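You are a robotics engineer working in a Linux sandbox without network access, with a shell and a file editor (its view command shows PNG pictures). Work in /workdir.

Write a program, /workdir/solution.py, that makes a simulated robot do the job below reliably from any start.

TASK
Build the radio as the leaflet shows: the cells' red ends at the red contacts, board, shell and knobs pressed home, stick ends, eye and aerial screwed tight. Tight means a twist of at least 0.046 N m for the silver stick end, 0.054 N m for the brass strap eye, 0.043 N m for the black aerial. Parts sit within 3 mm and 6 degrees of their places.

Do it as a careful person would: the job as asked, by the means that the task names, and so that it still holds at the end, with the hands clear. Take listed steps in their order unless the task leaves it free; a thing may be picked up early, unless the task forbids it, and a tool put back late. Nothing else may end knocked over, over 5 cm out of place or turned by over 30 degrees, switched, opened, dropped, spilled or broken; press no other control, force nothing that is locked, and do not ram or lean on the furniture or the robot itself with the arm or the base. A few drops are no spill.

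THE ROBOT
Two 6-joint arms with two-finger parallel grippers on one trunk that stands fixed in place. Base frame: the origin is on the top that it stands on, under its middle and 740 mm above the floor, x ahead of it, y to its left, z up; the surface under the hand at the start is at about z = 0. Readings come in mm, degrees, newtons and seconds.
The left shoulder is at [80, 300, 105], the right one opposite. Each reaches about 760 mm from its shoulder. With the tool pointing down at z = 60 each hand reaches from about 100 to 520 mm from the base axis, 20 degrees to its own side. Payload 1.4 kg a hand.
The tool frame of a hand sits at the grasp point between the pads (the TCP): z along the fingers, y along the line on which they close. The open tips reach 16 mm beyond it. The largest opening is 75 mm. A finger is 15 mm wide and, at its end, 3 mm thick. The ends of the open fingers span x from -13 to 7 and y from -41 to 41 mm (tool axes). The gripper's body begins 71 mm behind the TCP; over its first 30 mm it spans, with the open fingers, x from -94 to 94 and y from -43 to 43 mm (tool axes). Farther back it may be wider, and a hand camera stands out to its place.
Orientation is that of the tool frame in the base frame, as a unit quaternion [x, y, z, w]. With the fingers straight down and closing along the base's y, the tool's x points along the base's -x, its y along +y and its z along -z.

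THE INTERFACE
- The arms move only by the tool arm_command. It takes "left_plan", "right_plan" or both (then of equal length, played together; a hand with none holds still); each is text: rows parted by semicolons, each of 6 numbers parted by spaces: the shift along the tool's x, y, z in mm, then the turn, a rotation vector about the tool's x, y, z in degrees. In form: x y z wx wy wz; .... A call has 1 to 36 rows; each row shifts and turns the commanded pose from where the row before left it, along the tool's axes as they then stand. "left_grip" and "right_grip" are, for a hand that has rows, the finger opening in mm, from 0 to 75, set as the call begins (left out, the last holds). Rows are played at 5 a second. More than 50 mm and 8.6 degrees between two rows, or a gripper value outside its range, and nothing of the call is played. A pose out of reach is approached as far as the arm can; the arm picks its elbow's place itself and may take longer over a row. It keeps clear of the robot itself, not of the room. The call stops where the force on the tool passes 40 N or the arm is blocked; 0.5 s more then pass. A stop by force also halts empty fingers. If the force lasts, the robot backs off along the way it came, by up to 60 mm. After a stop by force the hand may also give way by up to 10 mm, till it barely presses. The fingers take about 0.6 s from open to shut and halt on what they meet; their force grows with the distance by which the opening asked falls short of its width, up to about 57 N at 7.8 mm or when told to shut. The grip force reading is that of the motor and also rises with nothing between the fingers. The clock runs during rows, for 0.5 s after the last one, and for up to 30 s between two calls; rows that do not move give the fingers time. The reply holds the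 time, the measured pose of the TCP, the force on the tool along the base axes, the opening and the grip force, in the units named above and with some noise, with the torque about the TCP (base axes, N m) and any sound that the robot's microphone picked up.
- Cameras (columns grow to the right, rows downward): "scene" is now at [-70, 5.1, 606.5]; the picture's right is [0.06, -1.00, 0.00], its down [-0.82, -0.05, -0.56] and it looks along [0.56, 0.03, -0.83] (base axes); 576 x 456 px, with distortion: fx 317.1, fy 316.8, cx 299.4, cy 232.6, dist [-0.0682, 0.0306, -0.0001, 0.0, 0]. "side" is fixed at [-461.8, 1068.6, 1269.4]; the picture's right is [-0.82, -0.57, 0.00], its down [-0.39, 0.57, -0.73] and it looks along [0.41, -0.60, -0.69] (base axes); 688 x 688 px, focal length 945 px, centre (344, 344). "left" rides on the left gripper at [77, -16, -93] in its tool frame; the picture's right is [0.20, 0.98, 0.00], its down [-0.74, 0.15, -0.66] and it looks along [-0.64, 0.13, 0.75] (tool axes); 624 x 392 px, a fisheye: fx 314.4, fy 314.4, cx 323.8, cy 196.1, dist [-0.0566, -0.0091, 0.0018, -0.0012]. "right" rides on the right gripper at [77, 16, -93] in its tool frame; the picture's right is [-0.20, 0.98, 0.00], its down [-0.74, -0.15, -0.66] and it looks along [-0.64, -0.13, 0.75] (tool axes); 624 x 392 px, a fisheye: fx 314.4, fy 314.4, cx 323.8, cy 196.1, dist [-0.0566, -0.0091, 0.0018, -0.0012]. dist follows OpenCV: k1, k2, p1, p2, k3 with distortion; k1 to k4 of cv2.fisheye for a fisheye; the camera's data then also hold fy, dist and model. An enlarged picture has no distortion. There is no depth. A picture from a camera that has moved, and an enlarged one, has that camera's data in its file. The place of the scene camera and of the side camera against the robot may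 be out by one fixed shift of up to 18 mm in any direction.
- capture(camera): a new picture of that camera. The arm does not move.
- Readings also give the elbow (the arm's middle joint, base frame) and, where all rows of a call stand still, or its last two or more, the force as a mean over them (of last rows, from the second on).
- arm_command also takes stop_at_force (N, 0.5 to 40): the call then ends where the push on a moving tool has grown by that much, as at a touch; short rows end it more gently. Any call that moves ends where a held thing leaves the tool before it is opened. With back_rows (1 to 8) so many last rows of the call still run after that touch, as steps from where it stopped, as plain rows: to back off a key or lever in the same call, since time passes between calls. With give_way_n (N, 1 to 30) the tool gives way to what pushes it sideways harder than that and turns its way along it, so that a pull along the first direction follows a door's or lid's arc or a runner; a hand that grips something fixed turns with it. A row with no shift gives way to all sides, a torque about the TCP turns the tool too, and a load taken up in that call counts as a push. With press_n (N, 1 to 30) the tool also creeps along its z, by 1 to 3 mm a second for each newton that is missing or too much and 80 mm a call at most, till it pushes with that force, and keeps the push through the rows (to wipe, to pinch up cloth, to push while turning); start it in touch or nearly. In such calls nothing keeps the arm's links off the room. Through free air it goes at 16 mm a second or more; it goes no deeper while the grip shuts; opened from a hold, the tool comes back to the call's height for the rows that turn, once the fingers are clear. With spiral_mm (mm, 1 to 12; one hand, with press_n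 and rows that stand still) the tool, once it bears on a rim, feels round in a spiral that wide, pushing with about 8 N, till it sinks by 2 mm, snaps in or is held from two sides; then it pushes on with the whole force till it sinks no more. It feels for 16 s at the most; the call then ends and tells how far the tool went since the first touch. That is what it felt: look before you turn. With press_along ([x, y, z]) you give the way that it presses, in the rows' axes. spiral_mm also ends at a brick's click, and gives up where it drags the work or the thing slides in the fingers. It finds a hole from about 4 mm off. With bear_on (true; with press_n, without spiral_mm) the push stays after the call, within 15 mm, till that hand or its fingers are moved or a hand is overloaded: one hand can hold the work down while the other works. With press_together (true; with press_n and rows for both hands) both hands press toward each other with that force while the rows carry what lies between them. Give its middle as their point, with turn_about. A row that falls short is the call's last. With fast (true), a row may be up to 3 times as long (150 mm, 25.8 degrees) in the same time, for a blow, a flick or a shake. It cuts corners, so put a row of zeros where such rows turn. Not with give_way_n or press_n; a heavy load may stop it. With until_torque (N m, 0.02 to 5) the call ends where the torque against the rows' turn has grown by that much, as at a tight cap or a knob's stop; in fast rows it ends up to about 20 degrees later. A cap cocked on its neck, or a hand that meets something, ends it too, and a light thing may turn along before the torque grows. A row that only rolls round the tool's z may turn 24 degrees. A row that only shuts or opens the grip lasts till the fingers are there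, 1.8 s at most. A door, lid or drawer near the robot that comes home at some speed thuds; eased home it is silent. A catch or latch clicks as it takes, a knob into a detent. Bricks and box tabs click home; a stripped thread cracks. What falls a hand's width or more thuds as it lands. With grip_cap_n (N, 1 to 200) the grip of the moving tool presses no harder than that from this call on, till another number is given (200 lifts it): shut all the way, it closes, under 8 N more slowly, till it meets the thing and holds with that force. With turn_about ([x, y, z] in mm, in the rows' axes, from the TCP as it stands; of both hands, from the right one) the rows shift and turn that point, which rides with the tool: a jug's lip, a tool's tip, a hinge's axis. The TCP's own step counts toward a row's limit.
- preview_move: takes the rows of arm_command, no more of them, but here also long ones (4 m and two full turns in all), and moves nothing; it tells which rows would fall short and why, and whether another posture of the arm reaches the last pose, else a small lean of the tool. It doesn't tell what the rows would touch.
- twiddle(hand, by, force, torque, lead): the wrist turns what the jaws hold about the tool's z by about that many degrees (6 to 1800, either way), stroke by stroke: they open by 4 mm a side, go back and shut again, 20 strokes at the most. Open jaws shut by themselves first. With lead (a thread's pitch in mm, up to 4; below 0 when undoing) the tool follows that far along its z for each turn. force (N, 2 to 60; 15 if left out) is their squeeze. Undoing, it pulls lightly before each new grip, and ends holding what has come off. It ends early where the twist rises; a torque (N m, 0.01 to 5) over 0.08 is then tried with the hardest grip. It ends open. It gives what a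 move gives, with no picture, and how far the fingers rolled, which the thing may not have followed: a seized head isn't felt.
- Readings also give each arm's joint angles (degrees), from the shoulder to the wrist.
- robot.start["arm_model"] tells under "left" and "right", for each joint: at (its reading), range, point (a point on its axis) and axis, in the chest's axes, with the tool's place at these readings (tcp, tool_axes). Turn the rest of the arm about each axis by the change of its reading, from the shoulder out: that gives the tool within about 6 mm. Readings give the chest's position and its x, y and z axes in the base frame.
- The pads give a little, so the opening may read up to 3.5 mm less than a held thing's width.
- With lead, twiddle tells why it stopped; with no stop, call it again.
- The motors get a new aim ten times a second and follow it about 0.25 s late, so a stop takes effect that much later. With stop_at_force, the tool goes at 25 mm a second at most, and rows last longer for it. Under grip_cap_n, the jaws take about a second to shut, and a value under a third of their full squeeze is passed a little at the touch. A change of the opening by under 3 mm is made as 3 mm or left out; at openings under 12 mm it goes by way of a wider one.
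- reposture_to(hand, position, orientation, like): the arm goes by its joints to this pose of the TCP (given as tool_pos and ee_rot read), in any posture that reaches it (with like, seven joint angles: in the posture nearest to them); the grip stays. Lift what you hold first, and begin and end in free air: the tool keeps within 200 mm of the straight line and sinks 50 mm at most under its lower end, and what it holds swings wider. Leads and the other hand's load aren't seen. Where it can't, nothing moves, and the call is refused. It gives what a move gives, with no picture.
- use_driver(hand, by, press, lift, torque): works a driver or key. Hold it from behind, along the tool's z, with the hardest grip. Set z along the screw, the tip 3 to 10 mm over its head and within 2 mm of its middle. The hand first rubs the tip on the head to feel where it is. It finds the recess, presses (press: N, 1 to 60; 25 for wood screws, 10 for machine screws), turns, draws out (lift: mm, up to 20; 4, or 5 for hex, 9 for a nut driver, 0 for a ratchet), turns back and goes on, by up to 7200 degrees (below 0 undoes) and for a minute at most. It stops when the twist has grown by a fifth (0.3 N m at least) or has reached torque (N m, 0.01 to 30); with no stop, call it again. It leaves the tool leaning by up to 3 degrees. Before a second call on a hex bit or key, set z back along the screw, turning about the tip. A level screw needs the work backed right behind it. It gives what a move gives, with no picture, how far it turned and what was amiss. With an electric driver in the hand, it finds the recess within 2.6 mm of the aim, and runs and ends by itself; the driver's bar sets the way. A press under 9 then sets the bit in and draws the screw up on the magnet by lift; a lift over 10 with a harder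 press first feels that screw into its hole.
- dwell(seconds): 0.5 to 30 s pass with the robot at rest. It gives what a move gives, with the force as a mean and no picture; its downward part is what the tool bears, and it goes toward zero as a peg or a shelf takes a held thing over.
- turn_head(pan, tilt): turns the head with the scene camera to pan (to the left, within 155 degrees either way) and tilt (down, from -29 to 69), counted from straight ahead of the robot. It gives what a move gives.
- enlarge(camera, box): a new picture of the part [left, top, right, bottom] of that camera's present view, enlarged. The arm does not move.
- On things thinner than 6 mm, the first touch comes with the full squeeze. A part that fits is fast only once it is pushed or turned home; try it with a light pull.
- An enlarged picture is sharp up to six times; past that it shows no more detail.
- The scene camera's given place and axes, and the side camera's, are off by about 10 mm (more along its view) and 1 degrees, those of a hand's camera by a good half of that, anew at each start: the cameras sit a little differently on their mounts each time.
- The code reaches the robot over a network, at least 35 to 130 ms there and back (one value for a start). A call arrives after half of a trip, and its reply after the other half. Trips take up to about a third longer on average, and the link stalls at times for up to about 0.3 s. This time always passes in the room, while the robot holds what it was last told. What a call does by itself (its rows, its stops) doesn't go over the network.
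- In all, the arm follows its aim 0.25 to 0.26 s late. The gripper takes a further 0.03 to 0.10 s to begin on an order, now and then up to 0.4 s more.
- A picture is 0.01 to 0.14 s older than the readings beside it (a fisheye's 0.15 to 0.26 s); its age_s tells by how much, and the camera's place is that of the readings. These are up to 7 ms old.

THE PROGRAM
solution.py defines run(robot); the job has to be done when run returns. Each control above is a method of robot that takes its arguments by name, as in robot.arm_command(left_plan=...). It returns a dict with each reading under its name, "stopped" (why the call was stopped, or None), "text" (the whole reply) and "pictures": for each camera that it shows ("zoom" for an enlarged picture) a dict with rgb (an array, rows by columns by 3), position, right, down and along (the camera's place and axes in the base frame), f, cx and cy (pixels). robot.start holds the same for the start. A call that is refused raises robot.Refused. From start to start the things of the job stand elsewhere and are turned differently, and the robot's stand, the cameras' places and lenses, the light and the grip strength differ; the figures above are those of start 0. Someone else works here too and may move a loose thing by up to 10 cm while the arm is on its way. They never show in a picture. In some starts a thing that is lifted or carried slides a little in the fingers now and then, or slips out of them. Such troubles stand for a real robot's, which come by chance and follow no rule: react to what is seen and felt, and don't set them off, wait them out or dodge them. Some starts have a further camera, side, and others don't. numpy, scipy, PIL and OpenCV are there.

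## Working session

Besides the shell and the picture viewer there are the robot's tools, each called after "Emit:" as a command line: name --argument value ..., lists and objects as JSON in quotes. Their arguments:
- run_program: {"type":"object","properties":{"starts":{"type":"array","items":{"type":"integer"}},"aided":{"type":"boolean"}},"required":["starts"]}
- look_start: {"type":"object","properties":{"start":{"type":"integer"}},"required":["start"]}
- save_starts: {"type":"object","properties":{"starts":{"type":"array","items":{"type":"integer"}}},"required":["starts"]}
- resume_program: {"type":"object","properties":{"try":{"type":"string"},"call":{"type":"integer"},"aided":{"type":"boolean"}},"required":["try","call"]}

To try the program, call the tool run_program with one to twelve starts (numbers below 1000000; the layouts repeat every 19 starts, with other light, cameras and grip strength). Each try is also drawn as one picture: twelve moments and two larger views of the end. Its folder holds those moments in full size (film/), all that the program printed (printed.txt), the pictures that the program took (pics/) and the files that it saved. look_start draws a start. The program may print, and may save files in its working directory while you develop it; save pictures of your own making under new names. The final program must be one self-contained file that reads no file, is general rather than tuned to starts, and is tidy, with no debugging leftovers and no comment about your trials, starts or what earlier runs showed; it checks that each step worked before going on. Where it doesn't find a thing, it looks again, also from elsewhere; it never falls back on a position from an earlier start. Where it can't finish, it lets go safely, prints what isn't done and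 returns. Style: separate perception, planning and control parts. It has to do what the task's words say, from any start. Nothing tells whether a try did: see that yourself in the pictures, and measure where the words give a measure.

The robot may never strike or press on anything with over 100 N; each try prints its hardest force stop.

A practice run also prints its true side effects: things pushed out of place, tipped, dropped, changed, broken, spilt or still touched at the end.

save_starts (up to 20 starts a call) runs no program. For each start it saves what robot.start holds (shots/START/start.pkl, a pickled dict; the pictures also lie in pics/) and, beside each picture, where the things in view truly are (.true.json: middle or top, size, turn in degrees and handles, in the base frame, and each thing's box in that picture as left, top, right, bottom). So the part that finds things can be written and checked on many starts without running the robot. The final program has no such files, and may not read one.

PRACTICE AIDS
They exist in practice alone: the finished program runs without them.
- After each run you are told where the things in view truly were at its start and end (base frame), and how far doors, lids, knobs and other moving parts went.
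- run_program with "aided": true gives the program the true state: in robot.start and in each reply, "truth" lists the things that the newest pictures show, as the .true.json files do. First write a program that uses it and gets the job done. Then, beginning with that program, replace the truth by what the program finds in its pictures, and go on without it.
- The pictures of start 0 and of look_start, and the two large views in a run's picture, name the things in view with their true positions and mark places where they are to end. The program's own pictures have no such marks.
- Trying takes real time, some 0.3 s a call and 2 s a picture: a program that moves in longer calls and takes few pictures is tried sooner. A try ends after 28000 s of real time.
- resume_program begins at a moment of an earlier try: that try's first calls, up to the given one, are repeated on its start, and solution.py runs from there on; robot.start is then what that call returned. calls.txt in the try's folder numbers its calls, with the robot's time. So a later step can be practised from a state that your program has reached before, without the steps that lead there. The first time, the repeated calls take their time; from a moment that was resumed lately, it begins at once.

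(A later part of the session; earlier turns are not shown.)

```bash
cd /workdir; cat src/n_skills.py
```

```text
# ======================================================================
# Control: skills
# ======================================================================

GRIP_FORCE = 45.0
SCREW_GRIP = 60.0
TIGHT = 2.5       # a thread is tightened to so many times the twist that is asked
POISE = 2.7       # a load is aimed from this height over the mouth of its guides
SHUNNED = 12.0    # the price put on a pose of the tool that has failed
SEEN = 0.33       # the least score at which a part counts as seen


@dataclass
class Load:
    """A part in a hand."""
    part: Part
    hand: Hand
    T: np.ndarray  # its pose in the tool's frame
    width: float   # the opening that the fingers read on it
    planned: Grasp

    @property
    def grasp(self):
        """The grasp as it has turned out."""
        T = nearest_twin(self.part.kind.spins, self.T, inverse(self.planned.T))
        return replace(self.planned, T=inverse(T))

    @property
    def has_shifted(self):
        change = step_between(self.planned.T, self.grasp.T)
        return norm(change[:3]) > 3 or norm(change[3:]) > 5


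class Builder:
    def __init__(self, robot):
        self.rig = Rig(robot)
        self.bench = None
        self.load = None
        self.prices = []

    # ---- getting about

    def park(self, hand):
        """Folds the arm back, out of the way of the other and of the scene camera."""
        if hand.parked:
            return
        swing = 0 if hand.arm.side == 'right' else -20
        ready, folded = np.array([swing, -5, 95, 62, 90, 0.0]), np.array([swing, -35, 95, 45, 90, 100.0])
        stretches = [between(hand.joints, ready)]
        if self.bench:
            stretches = self.route(hand, hand.arm.forward(ready), hand.width)
        hand.follow(stretches[:-1] + [np.vstack([stretches[-1], between(ready, folded)])])
        hand.parked = True

    def park_both(self):
        for hand in self.rig.hands.values():
            self.park(hand)

    def call_out(self, arm):
        """The hand of this arm, with the other one parked."""
        for other in self.rig.hands:
            if other is not arm:
                self.park(self.rig.hands[other])
        return self.rig.hands[arm]

    def route(self, hand, goal, opening):
        load = None
        if self.load:
            shape = self.load.part.kind.shape
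            load = apply(self.load.T, np.vstack([shape.edges[::len(shape.edges) // 80 + 1, :3], shape.corners()[::4]]))
        stretches = plan_route(hand.arm, hand.T, goal, self.bench.heights(), opening, load)
        if stretches is None:
            raise Setback('there is no clear way')
        return stretches

    def travel(self, hand, goal, opening=None):
        hand.follow(self.route(hand, goal, hand.width if opening is None else opening), opening)

    # ---- getting to know the bench and the arms

    def overviews(self, radio):
        """Pictures of all the table around the radio, from the scene camera."""
        return [self.rig.scene_picture((x, radio[1, 3] + y, MAT_TOP), 150) for x in (150, 310, 470) for y in range(-440, 441, 220)]

    def find_back_shell(self):
        rig = self.rig
        for head in (None, (15, 55), (-15, 55), (0, 45)):
            if head:
                rig.turn_head(*head)
            eye, along = rig.scene_camera[:3, 3], rig.scene_camera[:3, 2]
            guess = pose(eye + along * (MAT_TOP - eye[2]) / along[2], rot_z(-90))
            fit = find_radio(rig.scene_picture(guess[:3, 3], 380), guess, 240, range(-24, 25, 6), 1.5)
            fit = find_radio(rig.scene_picture(fit.T[:3, 3], 150), fit.T, 15, (-2, 0, 2), 1.5)
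            if fit.support > 0.5:
                return fit.T
        raise Setback('the back shell is not in sight')

    def find_bench(self):
        """Finds the back shell, the mat and the leaflet, and sets the scene camera's pose right by them."""
        rig, seen = self.rig, self.find_back_shell()
        radio = rig.calibration.rough_radio = pose(np.r_[seen[:2, 3], MAT_TOP], rot_z(heading(seen[:, 0])))
        rig.scene_camera = radio @ inverse(seen) @ rig.scene_camera
        pictures = self.overviews(radio)
        fit = fit_shape(pictures, Shape(3.0).add(MAT).add(BACK), radio, belief(radio, 5, 1),
                        [picture.hiders for picture in pictures], (8, 4, 2))
        rig.scene_camera = radio @ inverse(fit.T) @ rig.scene_camera
        self.bench = Bench(list(rig.hands), radio)
        guess = radio @ LEAFLET_PLACE @ pose(20 * Y)
        fit = find_leaflet(rig.scene_picture(apply(guess, (0, 80, 125)), 420), guess)
        if fit.support > 0.3:
            self.bench.leaflet = LEAFLET_STAND, fit.T

    def calibrate(self, arm, views=7):
        """Learns the errors of an arm by looking at the back shell from several postures."""
        hand, calibration, heights = self.call_out(arm), self.rig.calibration, self.bench.heights()
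        postures = viewing_postures(arm, calibration.mount(arm), calibration.radio[:3, 3], (210, 430), heights)
        slopes = calibration.slopes(arm, postures)
        hand.follow([between(hand.joints, np.array([10, -5, 95, 62, 90, 0.0]))])
        self.sight_fingers(hand)
        good = 0
        for _ in range(min(3 * views, len(postures))):
            worth = calibration.doubt(slopes) - np.abs(postures - hand.joints).max(axis=1) / 150
            k = worth.argmax()
            stretches = plan_route(arm, hand.T, arm.forward(postures[k]), heights, 75)
            postures, slopes = np.delete(postures, k, 0), np.delete(slopes, k, 0)
            if stretches is None:
                continue
            hand.follow(stretches)
            picture = hand.picture(calibration.radio[:3, 3], 135 if good else 170)
            fit = find_radio(picture, calibration.radio, 45 if good < 3 else 15, (-5, -2.5, 0, 2.5, 5), 3 if good < 3 else 1)
            if fit.support > 0.55:
                calibration.add_view(arm, picture.read, picture.T, fit)
                good += 1
            if good == views:
                change = calibration.radio @ inverse(self.bench.radio)
                self.rig.scene_camera = change @ self.rig.scene_camera
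                self.bench.radio, self.bench.leaflet = calibration.radio, (self.bench.leaflet[0], change @ self.bench.leaflet[1])
                return
        raise Setback(f'the {arm.side} hand cannot make out the back shell')

    def sight_fingers(self, hand):
        calibration, pictures, openings = self.rig.calibration, [], []
        for opening in (24, 75):
            hand.grip(opening)
            hand.play([np.zeros(6)])
            picture = hand.picture(apply(hand.T, (-5, 0, -10)), 30 + opening / 2)
            picture.T = calibration.stated_mounts[hand.arm]
            pictures.append(picture)
            openings.append(round(2 * hand.width) / 2)
        for fit in find_fingers(pictures, openings):
            if fit.support > 0.5:
                calibration.add_view(hand.arm, None, pictures[0].T, fit)

    # ---- finding the parts

    def survey(self):
        """Makes sure of the loose parts with the scene camera, and looks for those whose places are unknown."""
        self.park_both()
        self.bench.confirm(self.rig.scene_picture)
        if self.bench.lost():
            self.bench.search(self.rig.scene_picture, self.overviews(self.bench.radio))

    def peer_at(self, point):
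        """Brings the nearer hand to where its camera sees a point. Returns the hand, or None if it cannot."""
        arm = min(self.rig.hands, key=lambda arm: norm(arm.base - point))
        hand = self.call_out(arm)
        postures = viewing_postures(arm, self.rig.calibration.mount(arm), point, (190, 380), self.bench.heights())
        if len(postures):
            self.travel(hand, arm.forward(postures[norm(postures - hand.joints).argmin()]), 75)
            return hand

    def hunt(self, kind):
        """Looks all over the table with the hands' cameras until a loose part of this kind is found."""
        bench = self.bench
        spots = [(x, bench.radio[1, 3] + y, MAT_TOP) for y in (0, 200, 400, -200, -400) for x in (160, 400)]
        for spot in [*bench.last_seen, *np.array(spots)]:
            hand = self.peer_at(spot)
            if hand:
                bench.search(hand.picture, [hand.picture(spot, 170)])
            if bench.loose(kind):
                return
        bench.misses.clear()
        raise Setback(f'no {kind.name} is in sight')

    def choose(self, kind, seat):
        """The loose part of this kind that is easiest to get to the seat."""
        if not self.bench.loose(kind):
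            self.survey()
        if not self.bench.loose(kind):
            self.hunt(kind)
        parts = self.bench.loose(kind)
        if len(parts) == 1:
            return parts[0]
        legs = [plan_leg(part, self.bench.seat_pose(kind, seat), self.bench, self.prices) for part in parts]
        return parts[np.argmin([leg.cost if leg else np.inf for leg in legs])]

    # ---- taking a part

    def look_at(self, hand, part, reach=12.0):
        kind, centre = part.kind, apply(part.T, part.kind.middle)
        picture = hand.picture(centre, kind.radius + reach + 8)
        sighting = fit_resting(picture, kind, part.T, self.bench.ground(), self.bench.hiders(picture, centre, kind.radius, part))
        if sighting.score < 0.65 or not part.sure:
            sighting.score += 0.04 * part.sure
            sighting = best_of([sighting, self.bench.sight(picture, part, centre, reach)])
        if sighting.score < SEEN:
            sighting = self.bench.sight(hand.picture(centre, kind.radius + 45), part, centre, 35)
            if sighting.score < FOUND or not self.bench.has_room(kind, sighting.T, part):
                self.bench.miss(part)
                raise Setback(f'the {kind.name} is not where it was')
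        part.T, part.sure = sighting.T, True

    def line_up(self, part, seat):
        """Brings a hand over the part, looking and planning until both agree. Returns the leg to make."""
        staying = []
        for looks in range(8):
            leg = plan_leg(part, self.bench.seat_pose(part.kind, seat), self.bench, self.prices + staying)
            if leg is None:
                part.sure = False
                raise Setback(f'no hand can get the {part.kind.name} to its seat')
            hand, hover = self.call_out(leg.arm), drawn_back(leg.take, HOVER)
            miss = step_between(hand.T, hover)
            if looks and norm(miss[:3]) < 7 and norm(miss[3:]) < 9:
                return leg
            self.travel(hand, hover, min(75, leg.grasp.width + 24))
            self.look_at(hand, part)
            staying = [(leg.arm, leg.take, -3.0 - 2 * looks)]
        raise Setback(f'the hand does not come to rest over the {part.kind.name}')

    def take(self, part, leg):
        hand, grasp, goal = self.rig.hands[leg.arm], leg.grasp, leg.take
        hand.go_straight(drawn_back(goal, 30), grasp.width + 2 * TAKE_GAP)
        if hand.ease_to(drawn_back(goal, 1)):
            self.prices.append((leg.arm, goal, SHUNNED))
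            raise Setback(f'something is in the way of the {part.kind.name}')
        for _ in range(3):
            if self.load:
                self.let_go(TAKE_GAP)
                goal = nearest_twin(part.kind.spins, part.T, hand.T @ inverse(grasp.T)) @ grasp.T
            hand.creep_to(goal)
            hand.grip(0, grip_cap_n=GRIP_FORCE)
            if not grasp.width - 4.5 < hand.width < grasp.width + 1.5:
                hand.grip(grasp.width + 2 * TAKE_GAP)
                self.prices.append((leg.arm, goal, SHUNNED / 4))
                part.sure = False
                raise Setback(f'the fingers did not close on the {part.kind.name}')
            centred = stepped(goal, step_between(goal, hand.T) * (1, 0, 1, 0, 1, 0))
            self.load, part.T = Load(part, hand, inverse(centred) @ part.T, hand.width, grasp), None
            self.look_at_load(tolerances=(5, 5, 0.4))
            if abs(step_between(grasp.T, self.load.grasp.T)[0]) < 2.2:
                break
        hand.go_straight(shifted(hand.T, LIFT * Z))

    def feel_load(self):
        """Forgets the load if the fingers have shut past it."""
        load = self.load
        if load and load.hand.width < load.width - 3:
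            self.load, self.bench.last_seen = None, [np.r_[load.hand.T[:2, 3], MAT_TOP]]
            raise Setback(f'the {load.part.kind.name} has slipped out')

    def look_at_load(self, radius=0.0, tolerances=(0.4, 0.4, 2)):
        """Measures how the part lies in the fingers. Returns the picture."""
        self.feel_load()
        load, kind = self.load, self.load.part.kind
        picture = load.hand.picture(apply(load.hand.T @ load.T, kind.middle), max(kind.radius + 8, radius))
        sighting = fit_held(picture, kind, picture.tool @ load.T, tolerances)
        if sighting.score > SEEN:
            load.T = inverse(picture.tool) @ sighting.T
        return picture

    def let_go(self, gap=RELEASE_GAP):
        load, self.load = self.load, None
        load.part.T = load.hand.T @ load.T
        load.hand.grip(load.planned.width + 2 * gap)

    def back_off(self, hand):
        """Draws the open hand back from a part, as far as the arm reaches."""
        postures = hand.line_to(drawn_back(hand.T, HOVER))[0]
        hand.follow([postures[:max(1, np.argmin(np.r_[joint_margin(postures) > 1, False]))]], pace=15)

    # ---- putting it down

    def set_down(self, seat, put=None):
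        """Sets the load on the table, with the tool at this pose if the load is still held as planned."""
        load = self.load
        hand, part = load.hand, load.part
        for _ in range(3):
            if put is None or load.has_shifted:
                load.planned = load.grasp
                put = plan_put(part.kind, hand.T @ load.T, hand.arm, load.grasp, self.bench.seat_pose(part.kind, seat),
                               self.bench, self.prices)
            self.travel(hand, shifted(put, LIFT * Z))
            self.look_at_load()
            if not load.has_shifted:
                break
        points = underside(part.kind.shape, put @ load.T)
        drop = (points[:, 2] - self.bench.heights().floor(points)).min()
        hand.go_straight(shifted(put, (8 - drop) * Z))
        hand.ease_to(shifted(put, -drop * Z))
        self.let_go()
        part.T = come_to_rest(part.kind, part.T, self.bench.ground())
        self.back_off(hand)

    # ---- getting it into its guides

    def sight_radio(self, picture, point, without=None):
        """The radio's pose as this picture shows it around a point."""
        bench, hiders = self.bench, list(picture.hiders)
        if self.load:
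            hiders.append((self.load.part.kind.shape, picture.tool @ self.load.T, -0.3))
        if without:
            hiders.append((without.kind.shape, without.T, -0.3))
        shape = Shape(1.5).add(BACK)
        for part in bench.placed(without):
            if part.seat is not None:
                shape.add(part.kind.shape, inverse(bench.radio) @ part.T)
        anchor = pose(apply(inverse(bench.radio), point))
        T = bench.radio @ anchor
        fit = fit_shape([picture], Shape(1.2).add(shape, inverse(anchor)), T, belief(T, (1.5, 1.5, 0.7), 0.25, 0.8),
                        [hiders], (3, 1.5, 0.8))
        return fit.T @ inverse(anchor) if fit.support > 0.4 and fit.length > 60 else bench.radio

    def sight_load(self, seat):
        """Looks at the load and the radio. Returns the load's pose and the nearest one that it would have on its seat."""
        load, kind = self.load, self.load.part.kind
        radio = self.sight_radio(self.look_at_load(55), self.bench.seat_pose(kind, seat)[:3, 3])
        actual = load.hand.T @ load.T
        return actual, nearest_twin(kind.spins, radio @ kind.seats[seat], actual)

    def carry_over(self, seat, put=None):
        """Carries the load to over its seat; put is the tool's pose there, if the load is still held as planned."""
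        load = self.load
        arm, kind, home = load.hand.arm, load.part.kind, self.bench.seat_pose(load.part.kind, seat)
        if put is None or load.has_shifted:
            load.planned = load.grasp
            staying = [(arm, shifted(load.hand.T, -(kind.entry + POISE) * Z), -3.0)]
            access = Access([arm], kind, [home], self.bench.heights(), 'seat', self.prices + staying, [load.grasp])
            if access.costs.min() == np.inf:
                raise Setback(f'the {kind.name} has shifted too far in the fingers')
            put = access.tools[0, 0, 0]
        self.travel(load.hand, shifted(put, (kind.entry + LIFT) * Z))

    def aim(self, seat, offset):
        """Brings the load, by sight, to just over the mouth of its guides, or this far off it. Returns that mouth."""
        load = self.load
        hand, kind = load.hand, load.part.kind
        for looks in range(16):
            actual, home = self.sight_load(seat)
            mouth = shifted(home, offset + kind.entry * Z)
            askew = turn_vector(mouth[:3, :3] @ actual[:3, :3].T)
            spin = askew[2] * (abs(askew[2]) > 0.3 + 15 / kind.radius + 0.03 * looks)
            shares = hand.fine_moves(actual[:3, 3], (mouth - actual)[:3, 3], spin)[0] - (0, POISE, 0, 0)
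            shares[1] *= abs(shares[1]) > 1.2
            if load.has_shifted:
                self.carry_over(seat)
            elif norm(shares[:3]) > 4.5 or norm(askew[:2]) > 1.5 + 0.1 * looks or abs(spin) > 3:
                if hand.ease_to(shifted(mouth, (POISE + 1.5) * Z) @ inverse(load.T)):
                    hand.go_straight(shifted(hand.T, 8 * Z))
            elif spin or np.abs(shares[:3]).max() > 0.35 + 0.05 * looks:
                hand.creep(actual[:3, 3], shares)
            else:
                return mouth
        raise Setback(f'the {kind.name} does not come to rest over its seat')

    def enter(self, mouth, force):
        """Lowers the load until it meets something, at first with the shoulder alone, which keeps it on its line."""
        hand, kind = self.load.hand, self.load.part.kind
        point = (hand.T @ self.load.T)[:3, 3]
        shares, units = hand.fine_moves(point, mouth[:3, 3] - point)
        first = hand.joints + np.arange(1.2, shares[1] + 4.5, 1.2)[:, None] * units[1]
        goal = shifted(mouth, (kind.stop - kind.entry - (0.5 if kind.spare else 3)) * Z) @ inverse(self.load.T)
        rest = hand.arm.backward(straight(hand.arm.forward(first[-1]), goal, 1.5)[1:])
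        if not hand.feel_along(np.vstack([first, rest]), force) and hand.T[2, 3] > goal[2, 3] + 4:
            hand.feel_to(goal, force)

    def insert(self, seat, put):
        """Carries the load to its seat and gets it into its guides, trying afresh wherever it is caught."""
        load = self.load
        hand, kind = load.hand, load.part.kind
        self.carry_over(seat, put)
        self.rig.heard, catches, force = '', [], 6.0
        for _ in range(8):
            ray = (hand.T @ load.T - hand.T @ self.rig.calibration.mount(hand.arm))[:3, 3]
            self.enter(self.aim(seat, next_aim(catches, ray)), force)
            actual, home = self.sight_load(seat)
            miss = apply(actual, kind.middle) - apply(home, kind.middle)
            raised = np.cross(Z, turn_vector(actual[:3, :3] @ home[:3, :3].T))
            if self.rig.snapped or miss[2] < (kind.entry + kind.stop) / 2 and norm(raised) < 4 and norm(miss[:2]) < 2.5:
                return
            if miss[2] > kind.entry + POISE - 0.5:
                force += 2
            catches.append((miss - kind.entry * Z, raised))
            lift = max(kind.entry + POISE - miss[2], 2.5) + kind.radius * np.radians(norm(raised))
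            if lift < 5:
                hand.creep(actual[:3, 3], np.array([0, -lift, 0, 0]))
            else:
                hand.go_straight(shifted(hand.T, (lift + 2) * Z))
        self.prices.append((hand.arm, home @ inverse(load.T), SHUNNED))
        raise Setback(f'the {kind.name} does not go into its guides')

    # ---- making it fast

    def press_home(self, hand):
        """Pushes ever harder until a snap is heard. True if it was."""
        for force in (10, 16, 23, 30, 30):
            if not self.rig.snapped:
                hand.press(force, 1.2)
        hand.ease_off()
        return self.rig.snapped

    def push_down(self, part):
        """Presses a part home with the shut fingertips."""
        top = apply(part.T, part.kind.crown)
        arm, tool = plan_push({arm: hand.joints for arm, hand in self.rig.hands.items()}, top, self.bench.heights())
        hand = self.call_out(arm)
        self.travel(hand, shifted(tool, (part.kind.stop + LIFT) * Z), 0)
        hand.ease_to(shifted(tool, (part.kind.stop + 8) * Z))
        self.rig.heard = ''
        hand.feel_to(shifted(tool, -2 * Z), 6)
        part.fast = self.press_home(hand)
        self.back_off(hand)
        if not part.fast:
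            self.check(part, hand, tolerance=1.2)

    def start_thread(self):
        """Gives the load its first turn on the thread, under a light push."""
        hand, part = self.load.hand, self.load.part
        axis = (hand.T @ self.load.T)[:3, 3]
        postures, here = circling(hand.arm, hand.T, axis, self.bench.heights(), self.load.planned.width)
        if len(postures) - here < 50 and here > 4:
            hand.twist(postures[here::-1], 2 * TIGHT * part.kind.torque)
            here = 0
        part.turned, _ = hand.twist(postures[here:], TIGHT * part.kind.torque, **hand.pushing(4))
        hand.ease_off()

    def stroke_for(self, arm, part, axis):
        """The postures through which an arm can turn a part that is on its thread at this axis."""
        T = pose(np.r_[axis[:2], part.T[2, 3]])
        return screwing_stroke(arm, part.kind, T, self.bench.heights(without=part))

    def tighten(self, hand, part, stroke):
        """Screws a part on, stroke by stroke, until its twist has twice in a row risen over what is asked."""
        kind, width, stops = part.kind, part.kind.holds[0].width, 0
        if len(stroke) < 10:
            raise Setback(f'there is no room to turn the {kind.name}')
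        while stops < (2 if part.turned > 0.85 * THREAD_TURN else 4):
            here = np.abs(stroke[:, 5] - hand.joints[5]).argmin()
            hand.play(hand.rows([stroke[here::-1]], 42), width + 2 * TAKE_GAP)
            hand.grip(0, grip_cap_n=SCREW_GRIP)
            found = width - 4.5 < hand.width < width + 1.5
            turned, tight = hand.twist(stroke, TIGHT * kind.torque) if found else (0, False)
            hand.grip(width + 2 * TAKE_GAP)
            part.turned += max(turned, 5)
            stops = stops + 1 if tight and turned < 25 else int(tight)
            if not found or part.turned > 2.5 * THREAD_TURN:
                part.loosen()
                raise Setback(f'the {kind.name} is not on its thread')
        part.fast = True
        self.back_off(hand)

    def fasten(self, seat):
        """Lets go of the inserted load, and makes it fast as far as the hand that brought it can."""
        hand, part, kind = self.load.hand, self.load.part, self.load.part.kind
        if kind.fastening == 'screw':
            self.start_thread()
        elif kind.fastening == 'press' and not kind.spare:
            self.press_home(hand)
        self.let_go()
        axis = part.T[:3, 3]
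        part.T, part.seat = self.bench.seat_pose(kind, seat), seat
        if kind.fastening == 'screw':
            return self.tighten(hand, part, self.stroke_for(hand.arm, part, axis))
        part.fast = self.rig.snapped and kind.fastening == 'press'
        self.back_off(hand)
        if kind.fastening == 'set':
            self.check(part, hand)

    def finish(self, part):
        """Makes a part fast that already stands on its seat."""
        if part.kind.fastening == 'press':
            return self.push_down(part)
        if part.kind.fastening == 'set':
            return self.check(part)
        arm = max(self.rig.hands, key=lambda arm: len(self.stroke_for(arm, part, part.T[:3, 3])))
        hand, stroke = self.call_out(arm), self.stroke_for(arm, part, part.T[:3, 3])
        if len(stroke):
            start = arm.forward(stroke[len(stroke) // 2])
            self.travel(hand, drawn_back(start, LIFT), part.kind.holds[0].width + 2 * TAKE_GAP)
            hand.ease_to(start)
        self.tighten(hand, part, stroke)

    # ---- checking and mending

    def sight_seated(self, view, part):
        """The step by which a part is off its seat in a picture that view takes, and the support for it."""
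        kind, centre = part.kind, apply(part.T, part.kind.middle)
        picture = view(centre, max(kind.radius + 8, 50))
        hiders = self.bench.hiders(picture, centre, kind.radius, without=part)
        T = self.sight_radio(picture, part.T[:3, 3], part) @ inverse(self.bench.radio) @ part.T
        fit = fit_shape([picture], kind.shape, T, belief(T, (0.3, 0.3, 4), 1.5, 1), [hiders], (5, 2.5, 1))
        return np.r_[(fit.T - T)[:3, 3], angle_between(fit.T[:3, 2], T[:3, 2])], fit.support

    def check(self, part, hand=None, tolerance=2.6):
        """Looks whether a part sits on its seat, from up to three sides; if not, it counts as loose again."""
        def views():
            if hand:
                yield hand.picture
            self.park_both()
            yield self.rig.scene_picture
            nearer = self.peer_at(part.T[:3, 3])
            if nearer:
                yield nearer.picture

        for view in views():
            off, support = self.sight_seated(view, part)
            if support > 0.5 and abs(off[2]) < tolerance and off[3] < 4:
                part.fast = True
                return
        part.loosen()
        raise Setback(f'the {part.kind.name} is not on its seat')

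    def recover(self, seat):
        """Gets the hands empty and clear after a setback, and looks the table over."""
        if self.load:
            hand = self.load.hand
            hand.grip(0, grip_cap_n=GRIP_FORCE)
            self.feel_load()
            if hand.T[2, 3] < 90:
                hand.follow([rising(hand.arm, hand.T, hand.T[2, 3] + LIFT)], pace=15)
            self.look_at_load()
            self.set_down(seat)
        for hand in self.rig.hands.values():
            if not hand.parked and hand.T[2, 3] < 90:
                hand.grip(hand.width + 2 * RELEASE_GAP)
                self.back_off(hand)
        self.survey()

    def stand_clear(self):
        """Lowers a load until it rests, lets go of it, and folds the arms back."""
        if self.load:
            hand = self.load.hand
            hand.feel_to(shifted(hand.T, (MAT_TOP - hand.T[2, 3]) * Z), 6)
            self.let_go()
            self.back_off(hand)
        self.park_both()
```

```bash
cd /workdir; cat src/m_rig.py src/o_job.py
```

```text
# ======================================================================
# Control: moves and pictures
# ======================================================================

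FINE_JOINTS = [0, 1, 3, 5]  # turn, shoulder, wrist pitch and roll move the tool across, down, outward and round
STICTION = 0.35             # a joint cannot be made to move the tool by less than this


def plan_text(rows):
    return '; '.join(' '.join(f'{value:.3f}' for value in row) for row in rows)


def rows_along(start, path, pace, easing):
    """Rows from the start through a dense path of poses, each at most pace mm long, and ever shorter if easing."""
    rows, last = [], start
    for T, following in zip(path, [*path[1:], None]):
        step = None if following is None else step_between(last, following)
        longest = min(pace, 1 + 0.4 * norm(path[-1][:3, 3] - last[:3, 3])) if easing else pace
        if step is None or norm(step[:3]) > longest or norm(step[3:]) > 8.3:
            for U in straight(last, T, 45)[1:] if norm(step_between(last, T)[3:]) > 8.5 else [T]:
                rows.append(step_between(last, U))
                last = U
    return rows


def zoom_box(lens, camera, point, radius):
    """The part of a camera's plain picture that holds a ball around a point."""
    centre = apply(inverse(camera), point)
    pixel, half = lens.pixels(centre)[0], radius * lens.focal[0] / norm(centre)
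    pixel = np.clip(pixel, half / 2, lens.size - half / 2)
    return [int(v) for v in np.r_[np.maximum(pixel - half, 0), np.minimum(pixel + half, lens.size)]]


class Rig:
    """The robot, with its latest readings and what is known of its errors."""

    def __init__(self, robot):
        self.robot, self.readings = robot, robot.start
        self.heard = ''  # the sounds since this was last cleared
        pictures = robot.start['pictures']
        self.hands = {arm: Hand(self, arm, Lens(pictures[arm.side])) for arm in (Arm('left'), Arm('right'))}
        self.calibration = Calibration({arm: inverse(hand.read_pose) @ camera_pose(pictures[arm.side])
                                        for arm, hand in self.hands.items()})
        self.scene_lens, self.scene_camera = Lens(pictures['scene']), camera_pose(pictures['scene'])

    def call(self, control, **arguments):
        try:
            reply = getattr(self.robot, control)(**arguments)
        except self.robot.Refused as refusal:
            raise Setback(f'{control} was refused: {refusal}') from refusal
        if 'left_tool_pos' in reply:
            self.readings = reply
        self.heard += ' '.join(line for line in reply['text'].splitlines() if 'heard' in line)
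        return reply

    @property
    def snapped(self):
        return 'snap' in self.heard or 'click' in self.heard

    def scene_picture(self, point, radius):
        box = zoom_box(self.scene_lens, self.scene_camera, point, radius)
        arms = [(arm.shape(hand.joints), np.eye(4), 0.0) for arm, hand in self.hands.items()]
        return Picture(self.call('enlarge', camera='scene', box=box)['pictures']['zoom'], self.scene_camera, arms)

    def turn_head(self, pan, tilt):
        self.call('turn_head', pan=pan, tilt=tilt)
        self.scene_camera = camera_pose(self.call('capture', camera='scene')['pictures']['scene'])


class Hand:
    """One arm with its gripper and camera. All poses given to it are true ones, not readings."""

    def __init__(self, rig, arm, lens):
        self.rig, self.arm, self.lens = rig, arm, lens
        self.ideal = Arm(arm.side)  # the arm as the robot's readings have it
        self.parked = False

    def reading(self, name):
        return self.rig.readings[f'{self.arm.side}_{name}']

    @property
    def read_pose(self):
        return pose(self.reading('tool_pos'), Rotation.from_quat(self.reading('ee_rot')).as_matrix())

    @property
    def joints(self):
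        read = self.ideal.backward(self.read_pose)
        return read + self.arm.sag(read)

    @property
    def T(self):
        return self.arm.forward(self.joints)

    @property
    def width(self):
        return self.reading('width')

    def picture(self, point, radius):
        """An enlarged picture of a ball around a point; it also notes the joint readings and the tool's pose."""
        calibration = self.rig.calibration
        box = zoom_box(self.lens, self.T @ calibration.mount(self.arm), point, radius)
        data = self.rig.call('enlarge', camera=self.arm.side, box=box)['pictures']['zoom']
        read = self.ideal.backward(camera_pose(data) @ inverse(calibration.stated_mounts[self.arm]))
        tool = self.arm.forward(read + self.arm.sag(read))
        picture = Picture(data, tool @ calibration.mount(self.arm), [(finger_shape(round(2 * self.width) / 2), tool, -0.4)])
        picture.read, picture.tool = read, tool
        return picture

    def commands(self, postures):
        """The poses to ask for, so that the arm comes to these postures."""
        return self.ideal.forward(postures - self.arm.sag(postures))

    def rows(self, stretches, pace, easing=False):
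        """Rows along stretches of postures, with a halt after each."""
        rows, last = [], self.read_pose
        for postures in stretches:
            if not np.isfinite(postures).all():
                raise Setback('a pose is out of reach')
            path = self.commands(postures)
            rows += rows_along(last, path, pace, easing) + [np.zeros(6)]
            last = path[-1]
        return rows

    def play(self, rows, opening=None, **options):
        self.parked = False
        if opening is not None:
            options[f'{self.arm.side}_grip'] = float(np.clip(opening, 0, 75))
        for first in range(0, len(rows), 36):
            reply = self.rig.call('arm_command', **{f'{self.arm.side}_plan': plan_text(rows[first:first + 36])}, **options)
            if reply['stopped'] or 'out of reach' in reply['text']:
                break
        return reply

    def follow(self, stretches, opening=None, pace=42.0):
        """A move through free air."""
        reply = self.play(self.rows(stretches, pace) + [np.zeros(6)], opening)
        miss = step_between(self.T, self.arm.forward(stretches[-1][-1]))
        if reply['stopped'] or norm(miss[:3]) > 15 or norm(miss[3:]) > 6:
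            raise Setback(f'the {self.arm.side} arm stopped short: {reply["stopped"] or "out of reach"}')

    def line_to(self, T):
        return [self.arm.backward(straight(self.T, T, 0.5))]

    def go_straight(self, T, opening=None, pace=15.0):
        self.follow(self.line_to(T), opening, pace)

    def ease_to(self, T, opening=None):
        """Goes straight to T, slowly over the last millimetres. True if it met something."""
        return bool(self.play(self.rows(self.line_to(T), 5, easing=True), opening, stop_at_force=15)['stopped'])

    def fine_moves(self, point, shift, spin=0.0):
        """Splits a small shift of a point of the tool, and a spin about the upright, among the fine joints.

        Returns each joint's share in mm, or in degrees for the roll, and the posture's change for a unit of each.
        """
        levers = self.arm.levers(self.joints, point)[FINE_JOINTS][:, [0, 1, 2, 5]]
        sizes = np.r_[norm(levers[:3, :3]), 1]
        shares = np.linalg.lstsq((levers / sizes[:, None]).T, np.r_[shift, spin], rcond=0.1)[0]
        return shares, np.eye(6)[FINE_JOINTS] / sizes[:, None]

    def creep(self, point, shares):
        """Makes these fine moves, urging each joint on until its friction has let it follow."""
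        start, way = self.T, np.sign(shares) * (np.abs(shares) > STICTION)
        for _ in range(12):
            moved = self.T @ inverse(start)
            done, units = self.fine_moves(point, apply(moved, point) - point, heading(moved[:, 0]))
            left = (shares - done) * way
            way *= left > STICTION
            if not way.any():
                return
            q = self.joints
            row = step_between(*self.commands(np.array([q, q + (way * np.clip(left, 0.5, 3)) @ units])))
            if self.play([row, np.zeros(6)])['stopped']:
                return

    def creep_to(self, T):
        point = self.T[:3, 3]
        self.creep(point, self.fine_moves(point, T[:3, 3] - point)[0] * (1, 1, 1, 0))

    def feel_along(self, postures, force):
        """Goes slowly through these postures until the tool is pushed back with this force. True if it met something."""
        path = [self.read_pose, *self.commands(postures)]
        if not np.isfinite(path).all():
            raise Setback('a pose is out of reach')
        rows = [step_between(A, B) for A, B in itertools.pairwise(path)]
        return bool(self.play(rows + [np.zeros(6)], stop_at_force=force)['stopped'])

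    def feel_to(self, T, force):
        return self.feel_along(self.arm.backward(straight(self.T, T, 2.0)[1:]), force)

    def pushing(self, force):
        """The options of a move that pushes straight down with this force."""
        return {'press_n': force, 'press_along': [float(v) for v in -self.T[2, :3]]}

    def press(self, force, seconds, **options):
        """Pushes straight down, from a touch or nearly."""
        return self.play([np.zeros(6)] * round(5 * seconds), **self.pushing(force), **options)

    def twist(self, postures, torque, **options):
        """Turns through these postures until it takes this torque. Returns the angle, and whether the torque came."""
        before = self.T
        rows = [step_between(A, B) for A, B in itertools.pairwise(self.commands(postures[::4]))]
        stopped = self.play(rows, until_torque=torque, **options)['stopped']
        return (heading(before[:, 1]) - heading(self.T[:, 1]) + 60) % 360 - 60, 'torque' in (stopped or '')

    def ease_off(self):
        """Takes back a push, so that the hand stays where it is when the fingers open."""
        self.press(1.5, 1.2)

    def grip(self, opening, **options):
        return self.play([np.zeros(6)], opening, **options)


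# ======================================================================
# The job
# ======================================================================

PATIENCE = 10  # so many setbacks are borne in one step


def open_steps(bench):
    """The (kind, seat) pairs that are not done yet, in the leaflet's order."""
    done = {(part.kind, part.seat) for part in bench.parts if part.fast} if bench else set()
    return [(kind, seat) for kind in LEAFLET_ORDER for seat in range(len(kind.seats)) if (kind, seat) not in done]


def get_ready(builder):
    for attempts_left in (2, 1, 0):
        try:
            builder.park_both()
            builder.find_bench()
            for arm in builder.rig.hands:
                builder.calibrate(arm)
            return builder.survey()
        except Setback:
            if not attempts_left:
                raise


def build_in(builder, kind, seat):
    """Brings a part to this seat, by way of the table where it has to be taken anew, or else makes it fast there."""
    seated = [part for part in builder.bench.parts if part.seat is not None]
    for part in seated:
        if (part.kind, part.seat) == (kind, seat):
            return builder.finish(part)
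    if kind is FRONT:
        for part in seated:
            if part.kind.fastening == 'set':
                builder.check(part)
    part = builder.choose(kind, seat)
    for _ in range(6):
        leg = builder.line_up(part, seat)
        builder.take(part, leg)
        if leg.last:
            builder.insert(seat, leg.put)
            return builder.fasten(seat)
        builder.set_down(seat, leg.put)
    raise Setback(f'the {kind.name} does not come to lie so that it can be built in')


def build(builder):
    setbacks, troubled = collections.Counter(), False
    while steps := open_steps(builder.bench):
        try:
            if troubled:
                builder.recover(steps[0][1])
            troubled = False
            build_in(builder, *steps[0])
        except Setback:
            setbacks[steps[0]] += 1
            if setbacks[steps[0]] > PATIENCE:
                raise
            troubled = True


def run(robot):
    builder = Builder(robot)
    try:
        get_ready(builder)
        build(builder)
    except Setback as setback:
        print(f'Giving up: {setback}.')
    for _ in range(3):
        with contextlib.suppress(Setback):
            builder.stand_clear()
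    left = [kind.name for kind, _ in open_steps(builder.bench)]
    print(f'Not built in: {", ".join(left)}.' if left else 'The radio is built.')
```

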